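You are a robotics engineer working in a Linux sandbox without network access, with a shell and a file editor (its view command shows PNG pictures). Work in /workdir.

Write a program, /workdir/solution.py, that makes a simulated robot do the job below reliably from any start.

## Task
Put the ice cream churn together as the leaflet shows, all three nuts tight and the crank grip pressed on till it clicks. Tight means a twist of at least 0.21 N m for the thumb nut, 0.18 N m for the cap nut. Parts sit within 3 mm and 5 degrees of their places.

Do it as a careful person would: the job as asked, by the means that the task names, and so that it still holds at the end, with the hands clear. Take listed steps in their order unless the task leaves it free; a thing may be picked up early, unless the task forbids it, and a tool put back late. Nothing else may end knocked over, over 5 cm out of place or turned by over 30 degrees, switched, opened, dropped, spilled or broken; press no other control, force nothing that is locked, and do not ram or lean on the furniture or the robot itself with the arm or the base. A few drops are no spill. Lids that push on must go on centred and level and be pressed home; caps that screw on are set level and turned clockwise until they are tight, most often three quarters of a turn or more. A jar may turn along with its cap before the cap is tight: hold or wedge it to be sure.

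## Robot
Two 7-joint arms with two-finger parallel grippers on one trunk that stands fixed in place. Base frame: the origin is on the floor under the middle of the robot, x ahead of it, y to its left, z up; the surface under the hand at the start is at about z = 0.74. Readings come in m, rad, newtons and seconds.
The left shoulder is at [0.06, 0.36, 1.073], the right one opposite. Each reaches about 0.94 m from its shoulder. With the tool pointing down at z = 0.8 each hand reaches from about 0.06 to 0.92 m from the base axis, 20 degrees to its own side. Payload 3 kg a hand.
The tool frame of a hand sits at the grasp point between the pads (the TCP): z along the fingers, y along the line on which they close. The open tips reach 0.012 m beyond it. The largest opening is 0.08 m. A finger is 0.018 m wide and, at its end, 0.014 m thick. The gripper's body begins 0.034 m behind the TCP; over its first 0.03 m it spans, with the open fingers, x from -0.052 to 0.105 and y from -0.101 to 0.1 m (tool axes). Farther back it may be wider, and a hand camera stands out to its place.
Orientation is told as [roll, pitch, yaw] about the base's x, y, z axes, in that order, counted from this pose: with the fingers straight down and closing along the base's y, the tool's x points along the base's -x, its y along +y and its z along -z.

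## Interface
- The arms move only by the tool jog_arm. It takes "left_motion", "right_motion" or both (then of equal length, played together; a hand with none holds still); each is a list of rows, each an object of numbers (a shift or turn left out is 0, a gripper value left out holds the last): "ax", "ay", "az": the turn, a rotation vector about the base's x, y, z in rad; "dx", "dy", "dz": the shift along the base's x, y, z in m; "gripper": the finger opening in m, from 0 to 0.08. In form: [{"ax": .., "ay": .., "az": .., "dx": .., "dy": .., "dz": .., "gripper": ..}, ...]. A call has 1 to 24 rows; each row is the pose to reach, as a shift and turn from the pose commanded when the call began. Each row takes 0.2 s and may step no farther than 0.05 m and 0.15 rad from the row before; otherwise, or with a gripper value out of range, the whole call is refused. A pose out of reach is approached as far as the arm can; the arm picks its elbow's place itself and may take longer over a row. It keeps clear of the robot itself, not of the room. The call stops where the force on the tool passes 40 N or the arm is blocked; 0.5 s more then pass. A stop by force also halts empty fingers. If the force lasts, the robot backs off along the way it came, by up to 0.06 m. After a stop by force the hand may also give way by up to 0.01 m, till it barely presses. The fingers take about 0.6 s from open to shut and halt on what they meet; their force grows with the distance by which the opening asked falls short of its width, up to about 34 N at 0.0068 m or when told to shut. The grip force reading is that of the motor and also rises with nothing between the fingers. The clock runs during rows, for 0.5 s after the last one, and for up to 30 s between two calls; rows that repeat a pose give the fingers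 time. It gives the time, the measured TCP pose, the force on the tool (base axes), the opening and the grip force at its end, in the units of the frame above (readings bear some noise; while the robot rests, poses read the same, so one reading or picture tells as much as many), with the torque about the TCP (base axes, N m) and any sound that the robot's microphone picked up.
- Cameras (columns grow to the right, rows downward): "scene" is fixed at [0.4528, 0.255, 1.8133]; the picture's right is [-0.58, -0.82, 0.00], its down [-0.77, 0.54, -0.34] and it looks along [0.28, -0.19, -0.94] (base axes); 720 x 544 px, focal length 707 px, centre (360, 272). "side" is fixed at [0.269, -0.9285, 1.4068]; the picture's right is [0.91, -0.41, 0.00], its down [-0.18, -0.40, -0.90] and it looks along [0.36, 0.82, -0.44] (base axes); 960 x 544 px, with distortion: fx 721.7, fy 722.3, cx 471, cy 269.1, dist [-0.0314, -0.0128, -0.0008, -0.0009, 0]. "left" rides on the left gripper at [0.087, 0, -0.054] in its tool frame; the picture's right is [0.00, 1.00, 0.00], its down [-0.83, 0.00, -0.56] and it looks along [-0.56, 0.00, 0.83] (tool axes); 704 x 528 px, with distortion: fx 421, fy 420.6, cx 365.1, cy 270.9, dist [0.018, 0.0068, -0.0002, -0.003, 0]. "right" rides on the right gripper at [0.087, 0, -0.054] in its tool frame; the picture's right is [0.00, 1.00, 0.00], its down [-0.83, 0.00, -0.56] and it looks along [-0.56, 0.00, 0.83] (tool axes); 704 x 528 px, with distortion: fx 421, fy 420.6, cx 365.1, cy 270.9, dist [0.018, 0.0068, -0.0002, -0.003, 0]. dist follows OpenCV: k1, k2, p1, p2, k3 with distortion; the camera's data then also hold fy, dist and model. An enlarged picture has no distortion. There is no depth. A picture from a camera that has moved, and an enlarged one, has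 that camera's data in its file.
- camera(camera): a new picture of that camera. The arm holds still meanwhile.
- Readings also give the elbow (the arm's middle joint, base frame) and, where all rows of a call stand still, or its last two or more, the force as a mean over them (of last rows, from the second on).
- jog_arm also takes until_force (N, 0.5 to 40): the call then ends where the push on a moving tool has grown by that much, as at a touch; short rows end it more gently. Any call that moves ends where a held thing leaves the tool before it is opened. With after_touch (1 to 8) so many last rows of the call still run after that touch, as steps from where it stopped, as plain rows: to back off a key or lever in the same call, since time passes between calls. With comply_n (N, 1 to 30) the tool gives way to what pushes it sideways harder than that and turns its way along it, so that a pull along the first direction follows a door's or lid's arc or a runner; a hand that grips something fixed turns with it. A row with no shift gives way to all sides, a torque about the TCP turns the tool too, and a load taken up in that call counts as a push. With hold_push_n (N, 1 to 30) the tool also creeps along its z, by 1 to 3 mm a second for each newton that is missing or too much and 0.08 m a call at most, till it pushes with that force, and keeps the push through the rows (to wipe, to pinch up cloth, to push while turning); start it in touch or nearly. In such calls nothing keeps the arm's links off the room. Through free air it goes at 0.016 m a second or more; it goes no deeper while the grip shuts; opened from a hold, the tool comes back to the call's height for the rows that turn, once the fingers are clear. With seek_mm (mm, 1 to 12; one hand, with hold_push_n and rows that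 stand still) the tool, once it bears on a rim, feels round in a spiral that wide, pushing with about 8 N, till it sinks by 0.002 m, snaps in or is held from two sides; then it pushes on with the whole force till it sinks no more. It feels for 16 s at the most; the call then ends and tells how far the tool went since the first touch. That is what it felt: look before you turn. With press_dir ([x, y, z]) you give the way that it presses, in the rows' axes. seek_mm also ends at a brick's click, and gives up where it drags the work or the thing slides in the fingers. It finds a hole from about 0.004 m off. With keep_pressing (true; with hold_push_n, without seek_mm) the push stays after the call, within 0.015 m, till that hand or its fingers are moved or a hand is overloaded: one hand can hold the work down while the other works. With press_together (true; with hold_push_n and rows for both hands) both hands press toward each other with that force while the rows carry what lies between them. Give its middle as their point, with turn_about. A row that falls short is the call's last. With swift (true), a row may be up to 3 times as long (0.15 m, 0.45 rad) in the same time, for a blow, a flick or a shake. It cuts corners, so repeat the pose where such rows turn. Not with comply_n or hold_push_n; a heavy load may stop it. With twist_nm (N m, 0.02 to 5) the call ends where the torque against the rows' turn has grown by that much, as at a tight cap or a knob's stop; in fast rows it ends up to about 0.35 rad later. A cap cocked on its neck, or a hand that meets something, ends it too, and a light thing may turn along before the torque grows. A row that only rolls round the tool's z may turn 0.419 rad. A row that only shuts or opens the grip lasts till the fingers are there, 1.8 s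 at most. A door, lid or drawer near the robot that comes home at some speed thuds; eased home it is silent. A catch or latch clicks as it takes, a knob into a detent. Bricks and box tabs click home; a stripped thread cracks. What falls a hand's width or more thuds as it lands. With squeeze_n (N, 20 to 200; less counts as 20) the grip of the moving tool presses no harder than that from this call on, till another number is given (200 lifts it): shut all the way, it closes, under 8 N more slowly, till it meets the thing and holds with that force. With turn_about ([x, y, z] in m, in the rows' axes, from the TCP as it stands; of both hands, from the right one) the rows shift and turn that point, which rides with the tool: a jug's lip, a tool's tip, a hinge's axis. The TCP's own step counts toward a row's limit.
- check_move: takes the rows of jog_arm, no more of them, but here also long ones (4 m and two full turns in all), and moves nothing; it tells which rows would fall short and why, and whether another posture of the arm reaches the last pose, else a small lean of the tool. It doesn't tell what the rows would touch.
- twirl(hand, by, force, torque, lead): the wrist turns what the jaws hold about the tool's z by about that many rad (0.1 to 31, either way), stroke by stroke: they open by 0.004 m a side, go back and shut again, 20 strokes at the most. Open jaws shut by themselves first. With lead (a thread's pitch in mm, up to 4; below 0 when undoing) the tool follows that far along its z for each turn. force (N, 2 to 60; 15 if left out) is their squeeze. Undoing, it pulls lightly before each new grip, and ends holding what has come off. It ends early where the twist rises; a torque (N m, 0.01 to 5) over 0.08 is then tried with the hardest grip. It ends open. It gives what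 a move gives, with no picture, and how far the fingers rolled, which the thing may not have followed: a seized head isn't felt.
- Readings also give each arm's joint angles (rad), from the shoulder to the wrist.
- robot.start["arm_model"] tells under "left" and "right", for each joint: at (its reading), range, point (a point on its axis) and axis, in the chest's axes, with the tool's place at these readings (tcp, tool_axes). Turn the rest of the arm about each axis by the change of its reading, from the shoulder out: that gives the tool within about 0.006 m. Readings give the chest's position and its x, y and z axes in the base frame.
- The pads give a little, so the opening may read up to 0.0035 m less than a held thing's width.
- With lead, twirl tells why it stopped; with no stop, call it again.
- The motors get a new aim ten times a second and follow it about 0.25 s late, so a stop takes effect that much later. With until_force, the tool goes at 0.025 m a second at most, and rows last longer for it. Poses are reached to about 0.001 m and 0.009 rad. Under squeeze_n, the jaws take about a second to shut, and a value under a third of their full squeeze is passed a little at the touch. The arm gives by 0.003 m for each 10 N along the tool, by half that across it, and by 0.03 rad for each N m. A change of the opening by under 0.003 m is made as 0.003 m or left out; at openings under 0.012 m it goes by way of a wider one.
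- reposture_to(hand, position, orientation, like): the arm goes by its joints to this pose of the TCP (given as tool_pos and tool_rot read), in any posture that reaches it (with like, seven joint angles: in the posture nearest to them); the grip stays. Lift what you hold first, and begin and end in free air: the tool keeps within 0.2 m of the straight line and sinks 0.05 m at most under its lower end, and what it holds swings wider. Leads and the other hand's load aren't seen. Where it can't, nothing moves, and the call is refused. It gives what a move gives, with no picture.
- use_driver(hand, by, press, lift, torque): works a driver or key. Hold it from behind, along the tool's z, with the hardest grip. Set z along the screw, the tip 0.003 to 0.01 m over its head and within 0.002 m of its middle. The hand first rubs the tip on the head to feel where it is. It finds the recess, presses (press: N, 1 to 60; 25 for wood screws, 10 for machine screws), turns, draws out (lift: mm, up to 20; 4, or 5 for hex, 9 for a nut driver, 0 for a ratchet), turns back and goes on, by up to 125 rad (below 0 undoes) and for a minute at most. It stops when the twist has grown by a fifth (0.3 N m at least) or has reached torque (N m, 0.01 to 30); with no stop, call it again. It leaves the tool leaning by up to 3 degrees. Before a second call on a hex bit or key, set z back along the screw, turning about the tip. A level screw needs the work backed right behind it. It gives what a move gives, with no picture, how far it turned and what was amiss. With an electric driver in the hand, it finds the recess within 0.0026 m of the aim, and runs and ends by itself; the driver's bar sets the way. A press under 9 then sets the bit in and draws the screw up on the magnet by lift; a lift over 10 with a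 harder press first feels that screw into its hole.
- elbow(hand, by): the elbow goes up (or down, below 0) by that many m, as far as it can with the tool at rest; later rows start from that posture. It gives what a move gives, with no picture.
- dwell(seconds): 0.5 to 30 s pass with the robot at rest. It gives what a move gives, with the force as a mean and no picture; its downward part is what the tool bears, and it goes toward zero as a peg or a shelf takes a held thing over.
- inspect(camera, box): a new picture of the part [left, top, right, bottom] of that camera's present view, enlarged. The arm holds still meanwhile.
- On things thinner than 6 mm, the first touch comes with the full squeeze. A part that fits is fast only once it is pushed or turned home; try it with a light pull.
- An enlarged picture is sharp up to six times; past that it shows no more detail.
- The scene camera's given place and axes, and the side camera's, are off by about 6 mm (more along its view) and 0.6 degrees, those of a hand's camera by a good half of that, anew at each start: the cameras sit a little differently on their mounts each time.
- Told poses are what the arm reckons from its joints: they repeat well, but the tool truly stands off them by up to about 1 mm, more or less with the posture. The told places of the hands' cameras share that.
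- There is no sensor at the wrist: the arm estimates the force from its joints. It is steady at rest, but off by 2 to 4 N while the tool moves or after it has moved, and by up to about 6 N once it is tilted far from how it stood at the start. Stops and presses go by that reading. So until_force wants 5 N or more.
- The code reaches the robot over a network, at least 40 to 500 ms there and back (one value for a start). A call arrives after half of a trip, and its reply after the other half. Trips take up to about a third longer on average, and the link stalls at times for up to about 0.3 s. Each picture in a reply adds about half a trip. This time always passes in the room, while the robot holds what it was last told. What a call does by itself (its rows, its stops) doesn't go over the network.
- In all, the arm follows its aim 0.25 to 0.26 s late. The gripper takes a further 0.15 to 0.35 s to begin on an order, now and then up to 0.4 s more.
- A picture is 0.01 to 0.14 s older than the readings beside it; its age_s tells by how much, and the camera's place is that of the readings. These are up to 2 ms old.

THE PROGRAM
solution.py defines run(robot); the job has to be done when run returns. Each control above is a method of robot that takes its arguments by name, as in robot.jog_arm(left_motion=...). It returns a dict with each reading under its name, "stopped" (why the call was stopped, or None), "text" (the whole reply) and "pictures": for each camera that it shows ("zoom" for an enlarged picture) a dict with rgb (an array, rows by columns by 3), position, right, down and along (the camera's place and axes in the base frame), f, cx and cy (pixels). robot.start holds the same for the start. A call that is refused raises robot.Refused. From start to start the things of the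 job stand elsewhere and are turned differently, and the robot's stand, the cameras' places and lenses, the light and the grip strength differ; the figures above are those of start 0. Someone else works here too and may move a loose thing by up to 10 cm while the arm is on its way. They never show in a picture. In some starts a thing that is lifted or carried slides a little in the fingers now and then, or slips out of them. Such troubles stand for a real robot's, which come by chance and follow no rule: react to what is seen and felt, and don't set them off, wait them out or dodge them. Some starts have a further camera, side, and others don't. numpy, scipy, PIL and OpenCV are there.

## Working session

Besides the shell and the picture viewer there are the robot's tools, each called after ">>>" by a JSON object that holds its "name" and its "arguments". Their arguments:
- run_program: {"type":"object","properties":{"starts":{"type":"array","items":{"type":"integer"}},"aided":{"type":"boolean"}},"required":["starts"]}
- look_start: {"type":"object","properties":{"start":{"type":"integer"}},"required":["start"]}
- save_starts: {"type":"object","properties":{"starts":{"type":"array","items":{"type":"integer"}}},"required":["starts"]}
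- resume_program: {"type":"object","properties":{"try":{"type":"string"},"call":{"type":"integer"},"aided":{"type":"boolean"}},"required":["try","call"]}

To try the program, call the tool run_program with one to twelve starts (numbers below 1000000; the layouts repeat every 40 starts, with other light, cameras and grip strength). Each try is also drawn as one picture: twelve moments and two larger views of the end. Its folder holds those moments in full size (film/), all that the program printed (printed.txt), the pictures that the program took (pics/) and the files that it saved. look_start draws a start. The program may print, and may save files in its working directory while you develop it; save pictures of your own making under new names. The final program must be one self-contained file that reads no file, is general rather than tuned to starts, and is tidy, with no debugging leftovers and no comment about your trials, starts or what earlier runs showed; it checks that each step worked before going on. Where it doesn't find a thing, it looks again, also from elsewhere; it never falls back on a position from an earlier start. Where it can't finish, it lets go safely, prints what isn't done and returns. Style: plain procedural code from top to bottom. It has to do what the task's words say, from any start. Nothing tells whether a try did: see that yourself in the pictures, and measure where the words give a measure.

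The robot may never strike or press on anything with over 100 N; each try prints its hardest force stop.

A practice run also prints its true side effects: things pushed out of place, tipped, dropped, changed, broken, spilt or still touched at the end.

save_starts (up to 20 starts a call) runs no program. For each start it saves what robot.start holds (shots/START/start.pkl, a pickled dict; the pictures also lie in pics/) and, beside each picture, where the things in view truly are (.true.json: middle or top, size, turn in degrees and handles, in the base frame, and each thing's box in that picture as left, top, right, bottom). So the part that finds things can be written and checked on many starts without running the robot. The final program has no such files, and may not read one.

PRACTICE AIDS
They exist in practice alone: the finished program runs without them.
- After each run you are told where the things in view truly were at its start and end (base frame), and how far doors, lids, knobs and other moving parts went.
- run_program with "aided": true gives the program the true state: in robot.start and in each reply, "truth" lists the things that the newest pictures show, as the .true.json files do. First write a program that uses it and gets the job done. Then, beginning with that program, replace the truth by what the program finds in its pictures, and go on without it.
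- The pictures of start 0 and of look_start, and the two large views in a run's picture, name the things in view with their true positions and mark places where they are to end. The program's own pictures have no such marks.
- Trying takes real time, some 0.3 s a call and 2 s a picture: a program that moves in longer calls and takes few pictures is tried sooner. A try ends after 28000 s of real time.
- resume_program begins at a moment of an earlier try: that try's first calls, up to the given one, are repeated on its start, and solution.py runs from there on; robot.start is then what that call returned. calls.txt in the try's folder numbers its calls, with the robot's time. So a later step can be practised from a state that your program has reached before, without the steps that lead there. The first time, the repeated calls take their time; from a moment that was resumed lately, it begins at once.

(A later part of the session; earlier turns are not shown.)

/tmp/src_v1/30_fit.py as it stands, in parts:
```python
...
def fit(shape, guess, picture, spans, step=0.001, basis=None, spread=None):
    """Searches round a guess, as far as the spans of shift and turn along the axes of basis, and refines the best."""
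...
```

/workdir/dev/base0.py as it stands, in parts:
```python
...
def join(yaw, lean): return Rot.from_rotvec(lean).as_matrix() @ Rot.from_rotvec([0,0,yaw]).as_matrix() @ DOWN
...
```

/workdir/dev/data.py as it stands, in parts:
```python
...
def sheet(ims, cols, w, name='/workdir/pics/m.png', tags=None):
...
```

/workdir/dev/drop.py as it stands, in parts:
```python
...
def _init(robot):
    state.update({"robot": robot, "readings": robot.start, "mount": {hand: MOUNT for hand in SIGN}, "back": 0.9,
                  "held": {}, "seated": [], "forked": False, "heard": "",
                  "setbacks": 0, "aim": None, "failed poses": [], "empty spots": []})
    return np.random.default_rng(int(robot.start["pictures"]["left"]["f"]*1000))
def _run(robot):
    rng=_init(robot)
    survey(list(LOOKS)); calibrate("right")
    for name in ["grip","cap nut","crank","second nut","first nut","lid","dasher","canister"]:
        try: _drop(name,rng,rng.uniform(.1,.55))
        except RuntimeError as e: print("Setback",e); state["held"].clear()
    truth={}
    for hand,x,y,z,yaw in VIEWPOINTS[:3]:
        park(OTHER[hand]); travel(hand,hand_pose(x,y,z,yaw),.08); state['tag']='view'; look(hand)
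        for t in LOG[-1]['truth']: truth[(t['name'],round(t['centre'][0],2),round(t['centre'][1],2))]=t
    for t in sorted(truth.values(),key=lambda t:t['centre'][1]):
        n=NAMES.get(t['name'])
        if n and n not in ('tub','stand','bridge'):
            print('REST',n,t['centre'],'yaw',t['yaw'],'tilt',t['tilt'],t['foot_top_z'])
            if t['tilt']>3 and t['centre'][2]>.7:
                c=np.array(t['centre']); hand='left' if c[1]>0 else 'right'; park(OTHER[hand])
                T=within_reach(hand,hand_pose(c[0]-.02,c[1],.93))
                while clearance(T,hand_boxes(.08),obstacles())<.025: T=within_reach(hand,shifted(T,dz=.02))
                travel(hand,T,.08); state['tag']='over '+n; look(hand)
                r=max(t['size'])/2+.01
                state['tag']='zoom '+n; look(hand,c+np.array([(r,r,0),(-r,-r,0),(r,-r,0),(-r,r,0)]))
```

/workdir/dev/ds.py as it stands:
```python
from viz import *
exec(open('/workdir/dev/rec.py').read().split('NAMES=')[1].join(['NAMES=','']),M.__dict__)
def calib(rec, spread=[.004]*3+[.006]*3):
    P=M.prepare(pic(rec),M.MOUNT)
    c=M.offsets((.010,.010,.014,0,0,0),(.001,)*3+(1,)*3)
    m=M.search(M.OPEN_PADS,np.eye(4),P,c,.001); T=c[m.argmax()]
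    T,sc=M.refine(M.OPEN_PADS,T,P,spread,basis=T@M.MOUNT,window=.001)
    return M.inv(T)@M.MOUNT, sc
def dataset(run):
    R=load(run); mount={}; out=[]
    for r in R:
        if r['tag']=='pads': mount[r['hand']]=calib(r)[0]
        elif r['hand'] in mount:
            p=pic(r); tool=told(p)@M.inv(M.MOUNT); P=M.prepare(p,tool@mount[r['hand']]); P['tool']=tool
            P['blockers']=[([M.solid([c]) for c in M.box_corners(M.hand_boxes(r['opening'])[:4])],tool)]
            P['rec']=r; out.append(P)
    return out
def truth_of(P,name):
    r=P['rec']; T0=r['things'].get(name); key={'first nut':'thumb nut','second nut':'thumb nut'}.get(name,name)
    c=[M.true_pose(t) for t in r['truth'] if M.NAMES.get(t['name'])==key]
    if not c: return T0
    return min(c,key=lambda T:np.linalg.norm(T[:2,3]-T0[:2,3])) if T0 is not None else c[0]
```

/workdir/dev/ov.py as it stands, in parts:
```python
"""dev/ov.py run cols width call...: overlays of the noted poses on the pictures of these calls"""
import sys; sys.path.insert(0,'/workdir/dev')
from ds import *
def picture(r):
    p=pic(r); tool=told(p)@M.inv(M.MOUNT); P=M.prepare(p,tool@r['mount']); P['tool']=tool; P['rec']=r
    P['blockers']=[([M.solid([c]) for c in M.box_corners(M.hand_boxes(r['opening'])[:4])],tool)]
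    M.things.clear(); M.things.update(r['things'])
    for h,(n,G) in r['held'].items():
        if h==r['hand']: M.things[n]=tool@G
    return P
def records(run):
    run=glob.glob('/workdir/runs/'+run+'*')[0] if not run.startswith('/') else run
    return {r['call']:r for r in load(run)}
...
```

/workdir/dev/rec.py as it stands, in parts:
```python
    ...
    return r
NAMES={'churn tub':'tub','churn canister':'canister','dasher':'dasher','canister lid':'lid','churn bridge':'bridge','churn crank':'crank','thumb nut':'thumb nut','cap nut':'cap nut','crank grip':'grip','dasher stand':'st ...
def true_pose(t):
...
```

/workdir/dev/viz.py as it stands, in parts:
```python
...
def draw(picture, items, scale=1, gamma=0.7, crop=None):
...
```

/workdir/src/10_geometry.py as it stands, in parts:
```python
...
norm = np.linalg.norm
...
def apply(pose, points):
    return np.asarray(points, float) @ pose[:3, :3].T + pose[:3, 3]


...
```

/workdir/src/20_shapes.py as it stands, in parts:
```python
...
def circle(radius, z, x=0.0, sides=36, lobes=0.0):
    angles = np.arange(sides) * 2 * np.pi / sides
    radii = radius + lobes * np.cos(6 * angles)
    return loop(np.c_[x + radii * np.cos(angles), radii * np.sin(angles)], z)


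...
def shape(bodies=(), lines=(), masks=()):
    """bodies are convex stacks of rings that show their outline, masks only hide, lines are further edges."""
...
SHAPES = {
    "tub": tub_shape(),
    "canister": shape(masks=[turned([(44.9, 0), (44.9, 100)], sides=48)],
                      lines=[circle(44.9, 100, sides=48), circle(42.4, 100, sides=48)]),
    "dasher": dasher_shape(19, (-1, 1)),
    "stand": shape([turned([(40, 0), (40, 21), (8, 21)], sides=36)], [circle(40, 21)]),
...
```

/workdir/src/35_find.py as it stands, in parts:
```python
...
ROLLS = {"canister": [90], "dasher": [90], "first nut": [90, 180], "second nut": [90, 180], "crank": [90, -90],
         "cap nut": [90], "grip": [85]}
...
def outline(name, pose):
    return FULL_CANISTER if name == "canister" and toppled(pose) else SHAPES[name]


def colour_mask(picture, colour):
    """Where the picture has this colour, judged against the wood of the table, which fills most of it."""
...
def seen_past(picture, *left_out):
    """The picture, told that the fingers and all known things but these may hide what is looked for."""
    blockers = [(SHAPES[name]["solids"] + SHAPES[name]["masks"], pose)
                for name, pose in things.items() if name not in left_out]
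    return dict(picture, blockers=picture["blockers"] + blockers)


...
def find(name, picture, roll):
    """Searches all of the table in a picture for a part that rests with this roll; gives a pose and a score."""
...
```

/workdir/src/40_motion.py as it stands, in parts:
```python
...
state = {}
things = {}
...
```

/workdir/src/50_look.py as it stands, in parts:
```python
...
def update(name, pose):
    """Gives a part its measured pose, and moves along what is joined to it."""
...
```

View /workdir/pics/m.png

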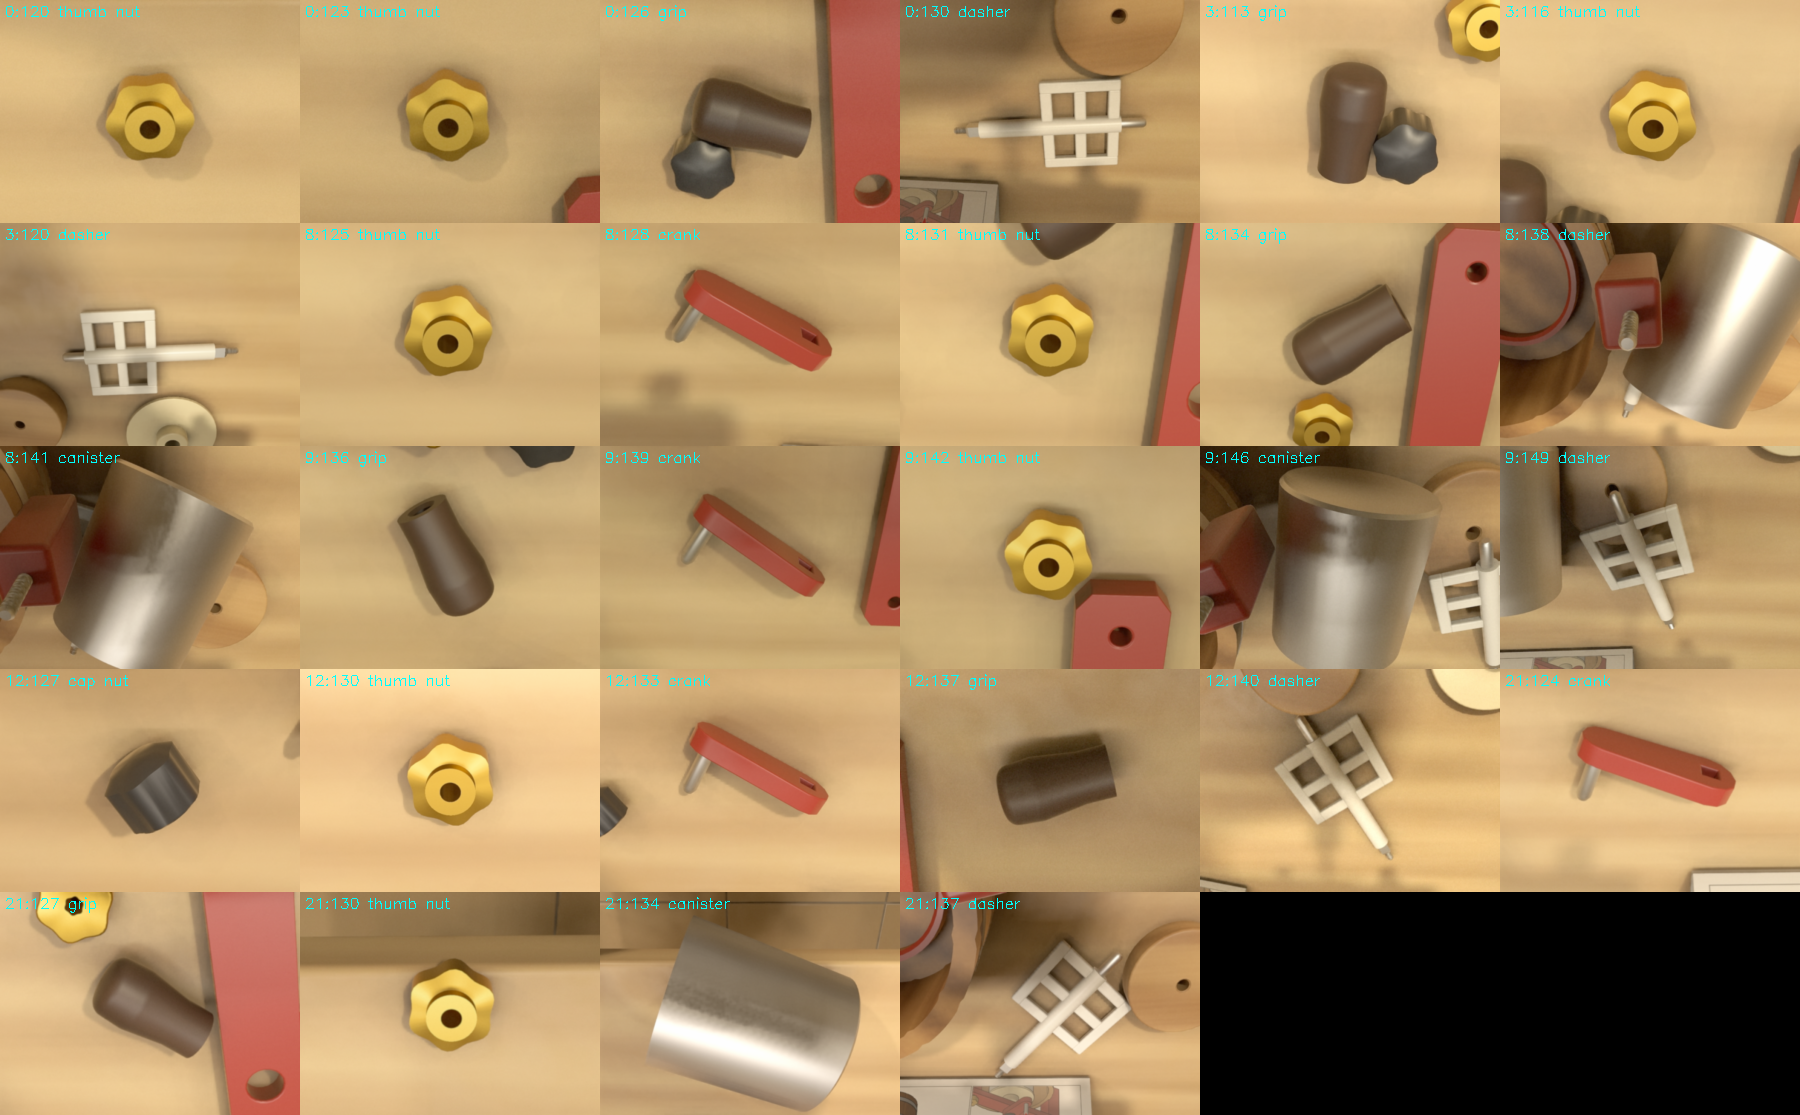

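```bash
cd /workdir && cat > dev/test_topple.py <<'E'
"""dev/test_topple.py kind start...: finder on the drop dataset (kind: view / over / zoom)"""
import sys,time; sys.path.insert(0,'/workdir/dev')
from ov import *
M.note=lambda *a,**k:None
kind=sys.argv[1]; ims=[];tags=[]
for s in sys.argv[2:]:
    R=records('/workdir/runs/025_start'+s)
    for c,r in R.items():
        if not (r['tag'] or '').startswith(kind) or not r['truth']: continue
        P=picture(r); M.state.update({'empty spots':[],'back':.9,'setbacks':1,'seated':[]})
        names=[r['tag'][5:]] if kind!='view' else ['canister','dasher','crank','thumb nut','cap nut','grip']
        out=[]
        for n in names:
            T=[t for t in r['truth'] if M.NAMES.get(t['name'])==n]; name='first nut' if n=='thumb nut' else n
            M.things.pop(name,None); t0=time.time()
            rolls=[0]+M.ROLLS[name]; fits=[M.find(name,P,np.radians(a)) for a in rolls]
            k=int(np.argmax([f[1] for f in fits])); pose,sc=fits[k]; txt=n+' '+'/'.join('%.2f'%f[1] for f in fits)
            if pose is not None and T:
                cl=M.SHAPES[name]['cloud']; mid=M.apply(pose,(cl.min(0)+cl.max(0))/2)
                t=min(T,key=lambda t:np.linalg.norm(np.array(t['centre'])-mid))
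                e=np.linalg.norm((np.array(t['centre'])-mid)[:2])*1000; ok=e<5 and abs(abs(rolls[k])-t['tilt'])<20
                txt+=' e%.0f t%d%s'%(e,t['tilt'],'' if ok else ' BAD' if sc>.5 else ' miss')
            elif not T: txt+=' absent'+(' BAD' if sc>.5 else '')
            else: txt+=' none'
            out.append(txt+(' %.0fs'%(time.time()-t0) if time.time()-t0>4 else ''))
            if kind!='view': ims.append(draw(M.seen_past(P,name),[(M.outline(name,pose),pose)] if pose is not None else [],crop=1.6)); tags.append('%s:%d %.2f'%(s,c,sc))
        print(s,c,' | '.join(out),flush=True)
if ims: sheet(ims,6,300,tags=tags)
E
(python3 dev/test_topple.py view 0 3 8 9 12 21 > /tmp/v.txt 2>&1 & python3 dev/test_topple.py over 0 3 8 9 12 21 > /tmp/o.txt 2>&1; wait); cat /tmp/v.txt /tmp/o.txt
```

```text
0 110 canister 0.35/0.53 e733 t90 BAD | dasher 0.39/0.50 e3 t90 9s | crank 0.78/0.60/0.67 e3 t0 7s | thumb nut 0.73/0.51/0.74 e1 t180 | cap nut 0.68/0.48 e1 t0 | grip 0.47/0.60 e6 t87 BAD
0 113 canister 0.22/0.81 e552 t90 BAD | dasher 0.58/0.24 e470 t90 BAD 6s | crank 0.70/0.59/0.55 e0 t0 7s | thumb nut 0.76/0.35/0.70 e1 t180 BAD | cap nut 0.66/0.44 e1 t0 | grip 0.33/0.59 e2 t87
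0 116 canister 0.29/0.44 e742 t90 miss | dasher 0.43/0.55 e4 t90 7s | crank 0.16/0.25/0.30 e126 t0 miss | thumb nut 0.20/0.38/0.17 e443 t180 miss | cap nut 0.46/0.57 e435 t0 BAD | grip 0.34/0.48 e456 t87 miss
3 103 canister 0.25/0.45 e502 t180 miss | dasher 0.30/0.46 e2 t90 8s | crank 0.79/0.55/0.64 e1 t0 8s | thumb nut 0.82/0.43/0.69 e1 t0 | cap nut 0.77/0.49 e1 t0 | grip 0.34/0.77 e2 t87
3 106 canister 0.28/0.33 e490 t180 miss | dasher 0.34/0.25 e524 t90 miss 6s | crank 0.73/0.47/0.44 e1 t0 8s | thumb nut 0.75/0.39/0.69 e0 t180 BAD | cap nut 0.78/0.46 e1 t0 | grip 0.45/0.82 e2 t87
3 109 canister 0.35/0.66 e346 t180 BAD | dasher 0.45/0.60 e2 t90 9s | crank 0.36/0.25/0.47 e98 t0 miss 5s | thumb nut 0.76/0.45/0.60 e1 t0 | cap nut 0.32/0.32 e463 t0 miss | grip 0.38/0.56 e480 t87 BAD
8 115 canister 0.33/0.54 e322 t76 BAD | dasher 0.32/0.21 e207 t90 miss 7s | crank 0.60/0.65/0.76 e8 t90 BAD 7s | thumb nut 0.71/0.51/0.69 e5 t180 BAD | cap nut 0.82/0.59 e4 t0 | grip 0.54/0.77 e2 t87
8 118 canister 0.24/0.49 e364 t76 miss | dasher 0.39/0.24 e349 t90 miss 5s | crank 0.47/0.62/0.70 e9 t90 BAD 7s | thumb nut 0.71/0.43/0.72 e3 t180 | cap nut 0.73/0.57 e5 t0 | grip 0.37/0.60 e2 t87
8 121 canister 0.25/0.34 e43 t76 miss | dasher 0.43/0.25 e203 t90 miss 6s | crank 0.20/0.26/0.25 e172 t90 miss | thumb nut 0.22/0.21/0.19 e430 t180 miss | cap nut 0.30/0.37 e441 t0 miss | grip 0.32/0.40 e385 t87 miss
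9 126 canister 0.32/0.38 e187 t90 miss | dasher 0.32/0.35 e9 t104 miss 8s | crank 0.57/0.65/0.76 e7 t90 BAD 7s | thumb nut 0.81/0.48/0.67 e3 t0 | cap nut 0.80/0.70 e4 t0 | grip 0.45/0.68 e5 t87 BAD
9 129 canister 0.21/0.50 e334 t90 miss | dasher 0.40/0.25 e462 t104 miss 5s | crank 0.42/0.63/0.67 e7 t90 BAD 7s | thumb nut 0.81/0.32/0.65 e3 t0 | cap nut 0.75/0.47 e4 t0 | grip 0.33/0.63 e4 t87
9 132 canister 0.30/0.79 e181 t90 BAD | dasher 0.53/0.32 e147 t104 BAD 8s | crank 0.29/0.32/0.52 e87 t90 BAD 4s | thumb nut 0.23/0.38/0.16 e393 t180 miss | cap nut 0.27/0.35 e534 t0 miss | grip 0.44/0.53 e405 t87 BAD
12 117 canister 0.90/0.62 e2 t0 | dasher 0.36/0.54 e3 t90 12s | crank 0.51/0.64/0.71 e9 t90 BAD 7s | thumb nut 0.65/0.46/0.65 e11 t180 BAD | cap nut 0.46/0.62 e9 t90 BAD | grip 0.38/0.68 e3 t87
12 120 canister 0.34/0.47 e546 t0 miss | dasher 0.43/0.29 e534 t90 miss 9s | crank 0.47/0.60/0.73 e3 t90 6s | thumb nut 0.72/0.48/0.73 e2 t180 | cap nut 0.37/0.78 e2 t90 | grip 0.36/0.78 e1 t87
12 123 canister 0.91/0.71 e2 t0 | dasher 0.53/0.45 e161 t90 BAD 9s | crank 0.32/0.31/0.48 e167 t90 miss | thumb nut 0.17/0.39/0.16 e552 t180 miss | cap nut 0.38/0.45 e639 t90 miss | grip 0.31/0.45 e432 t87 miss
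21 114 canister 0.24/0.50 e440 t90 BAD | dasher 0.41/0.27 e100 t90 miss 6s | crank 0.54/0.62/0.78 e3 t90 6s | thumb nut 0.73/0.41/0.68 e2 t180 BAD | cap nut 0.35/0.38 e505 t0 miss | grip 0.37/0.65 e1 t87
21 117 canister 0.21/0.70 e497 t90 BAD | dasher 0.56/0.25 e388 t90 BAD 4s | crank 0.50/0.59/0.65 e7 t90 BAD 5s | thumb nut 0.62/0.38/0.57 e4 t180 BAD | cap nut 0.74/0.43 e2 t0 | grip 0.27/0.66 e2 t87
21 120 canister 0.28/0.57 e439 t90 BAD | dasher 0.47/0.51 e2 t90 7s | crank 0.33/0.42/0.43 e58 t90 miss 4s | thumb nut 0.21/0.25/0.18 e237 t180 miss | cap nut 0.35/0.48 e541 t0 miss | grip 0.32/0.42 e407 t87 miss
0 119 thumb nut 0.64/0.36/0.65 e1 t180
0 122 thumb nut 0.71/0.34/0.63 e1 t180 BAD
0 125 grip 0.34/0.52 e1 t87
0 129 dasher 0.32/0.61 e2 t90 6s
3 112 grip 0.45/0.70 e2 t87
3 115 thumb nut 0.74/0.46/0.64 e1 t0
3 119 dasher 0.25/0.62 e1 t90 9s
8 124 thumb nut 0.66/0.37/0.70 e2 t180
8 127 crank 0.36/0.56/0.64 e4 t90 5s
8 130 thumb nut 0.66/0.37/0.68 e2 t180
8 133 grip 0.33/0.57 e2 t87
8 137 dasher 0.23/0.19 e154 t90 miss 5s
8 140 canister 0.28/0.43 e225 t76 miss
9 135 grip 0.50/0.61 e2 t87
9 138 crank 0.34/0.60/0.65 e2 t90 5s
9 141 thumb nut 0.82/0.37/0.67 e2 t0
9 145 canister 0.30/0.55 e197 t90 BAD
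9 148 dasher 0.35/0.30 e114 t104 miss 6s
12 126 cap nut 0.41/0.70 e4 t90
12 129 thumb nut 0.67/0.37/0.64 e3 t180 BAD
12 132 crank 0.40/0.61/0.65 e1 t90 5s
12 136 grip 0.28/0.55 e2 t87
12 139 dasher 0.27/0.55 e2 t90 4s
21 123 crank 0.40/0.56/0.62 e3 t90 5s
21 126 grip 0.33/0.51 e1 t87
21 129 thumb nut 0.59/0.40/0.58 e3 t180 BAD
21 133 canister 0.00/0.20 e26 t90 miss
21 136 dasher 0.32/0.54 e2 t90 6s
```

```bash
cd /workdir && python3 dev/test_topple.py zoom 0 3 8 9 12 21 2>&1 | tr '\n' ';'
```

```text
0 120 thumb nut 0.69/0.44/0.60 e1 t180 BAD;0 123 thumb nut 0.69/0.44/0.64 e1 t180 BAD;0 126 grip 0.37/0.64 e1 t87;0 130 dasher 0.20/0.67 e2 t90 4s;3 113 grip 0.40/0.68 e2 t87;3 116 thumb nut 0.70/0.38/0.61 e1 t180 BAD;3 120 dasher 0.23/0.63 e1 t90 5s;8 125 thumb nut 0.71/0.39/0.66 e4 t180 BAD;8 128 crank 0.36/0.70/0.71 e4 t90 4s;8 131 thumb nut 0.70/0.37/0.64 e3 t180 BAD;8 134 grip 0.23/0.67 e2 t87;8 138 dasher 0.15/0.08 e29 t90 miss;8 141 canister 0.00/0.13 e51 t76 miss;9 136 grip 0.28/0.69 e2 t87;9 139 crank 0.32/0.68/0.71 e2 t90 5s;9 142 thumb nut 0.71/0.39/0.63 e4 t180 BAD;9 146 canister 0.00/0.23 e5 t90;9 149 dasher 0.23/0.27 e4 t104;12 127 cap nut 0.39/0.65 e4 t90;12 130 thumb nut 0.70/0.38/0.63 e2 t180 BAD;12 133 crank 0.35/0.70/0.71 e1 t90 4s;12 137 grip 0.39/0.61 e1 t87;12 140 dasher 0.23/0.59 e3 t90;21 124 crank 0.38/0.70/0.69 e27 t90 BAD 5s;21 127 grip 0.28/0.67 e1 t87;21 130 thumb nut 0.68/0.40/0.66 e3 t180 BAD;21 134 canister 0.00/0.10 e74 t90 miss;21 137 dasher 0.14/0.61 e2 t90 5s;
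```

View /workdir/pics/m.png

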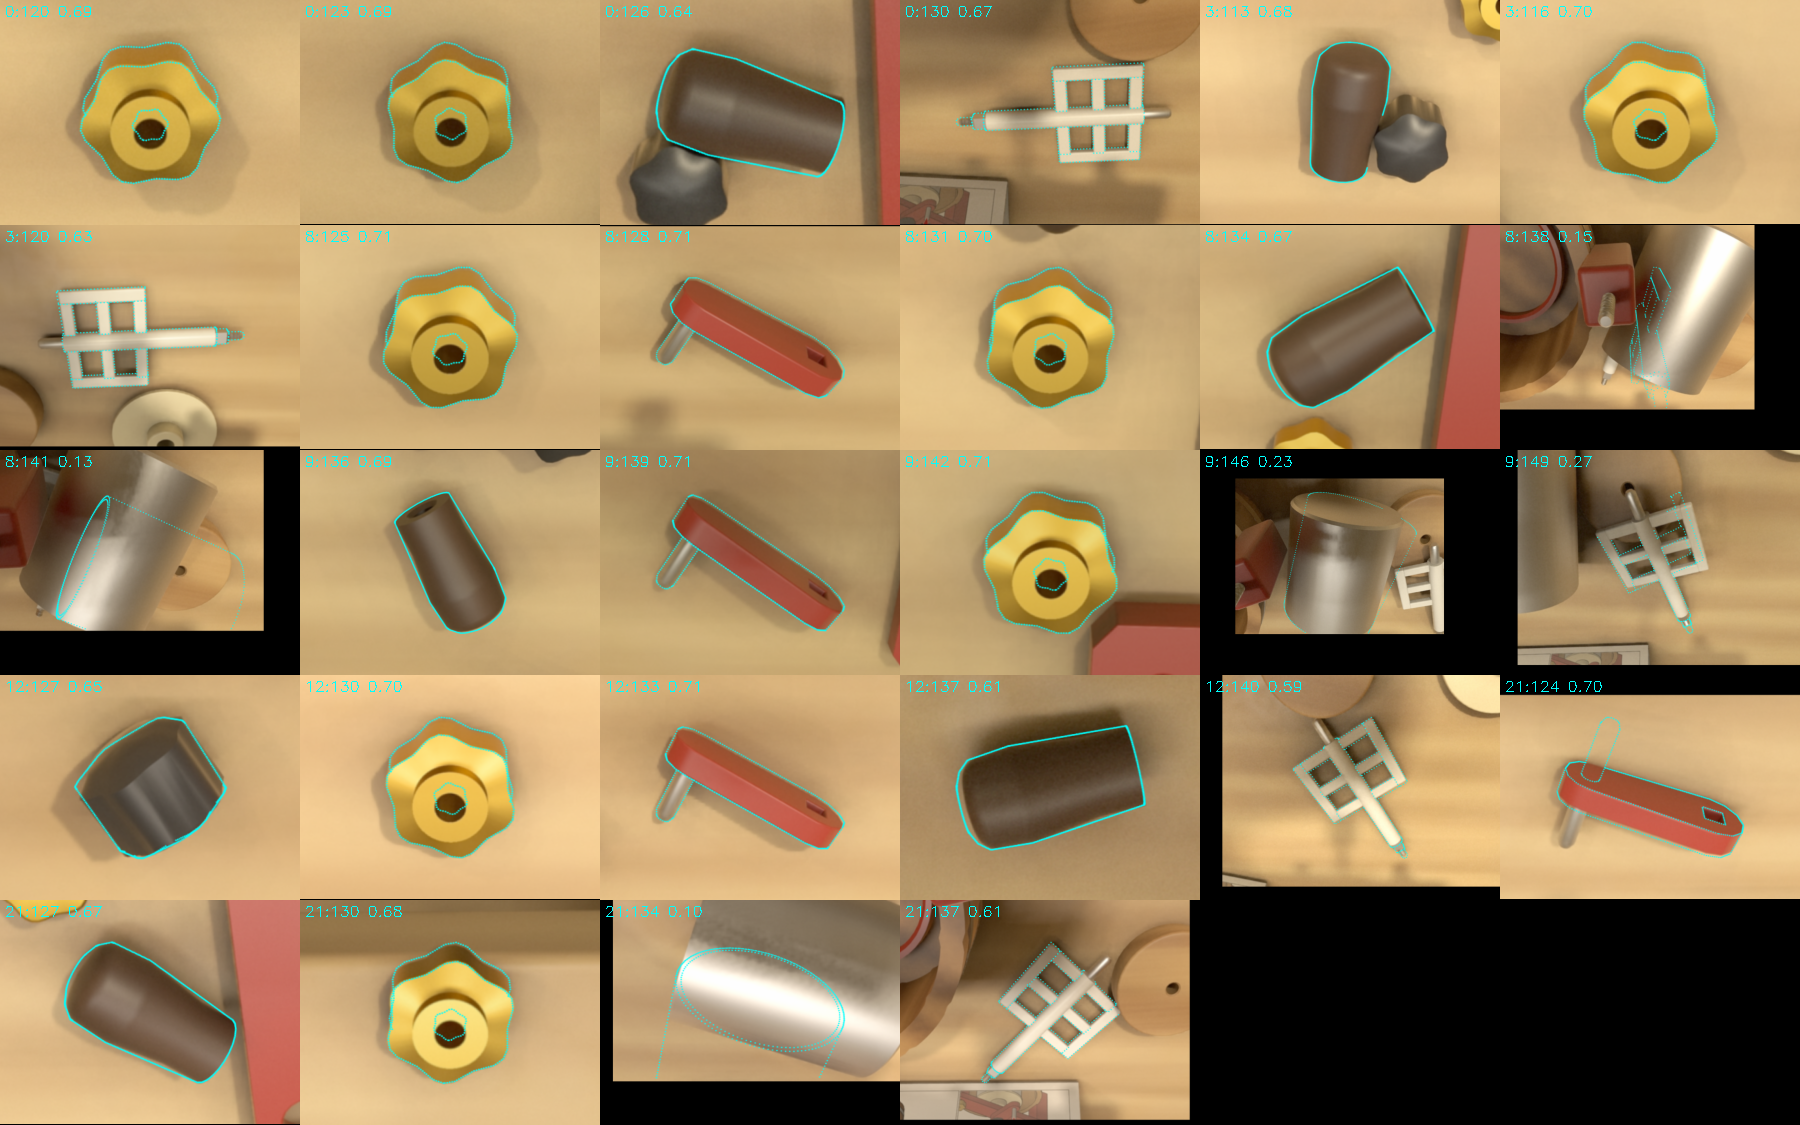

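```bash
cd /workdir && python3 - <<'E'
import sys; sys.path.insert(0,'dev')
from ov import *
M.note=lambda *a,**k:None
ims=[];tags=[]
for s,c in ((0,120),(3,116),(8,125),(12,130)):
    r=records('/workdir/runs/025_start%d'%s)[c]; P=picture(r); M.state.update({'empty spots':[]}); M.things.pop('first nut',None)
    pose,sc=M.find('first nut',P,np.pi)
    res=[]
    for R in (7.5,8,8.5,9):
        sh=M.shape(lines=[M.circle(R,0)]); p2,s2=M.fit(sh,pose,P,(.002,.002,0,0,0,0),.0005); res.append('%.1f:%.2f(%.1f)'%(R,s2,1000*np.linalg.norm(p2[:3,3]-pose[:3,3])))
    print(s,c,'%.2f'%sc,res)
    ims.append(draw(P,[(M.THUMB_NUT,pose)],crop=1.4)); tags.append('')
for run,c in (('025_start9',145),('025_start21',133),('025_start8',140),('024_start6',21),('025_start9',132),('025_start21',114),('025_start21',120),('025_start9',126)):
    P=picture(records('/workdir/runs/'+run)[c]); im=draw(P,[]); m=M.colour_mask(P,'steel')>0
    im[m]=(0.5*im[m]+(0,60,127)).astype(np.uint8); ims.append(im); tags.append(run+':%d'%c)
sheet(ims,4,440,tags=tags)
E
```

```text
0 120 0.60 ['7.5:0.56(0.5)', '8.0:0.94(0.3)', '8.5:0.73(0.4)', '9.0:0.65(1.1)']
3 116 0.61 ['7.5:0.52(0.4)', '8.0:0.96(0.2)', '8.5:0.70(0.3)', '9.0:0.62(1.1)']
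8 125 0.66 ['7.5:0.55(0.9)', '8.0:0.97(0.3)', '8.5:0.63(0.9)', '9.0:0.50(1.7)']
12 130 0.63 ['7.5:0.52(0.5)', '8.0:0.97(0.1)', '8.5:0.77(0.5)', '9.0:0.47(2.0)']
```

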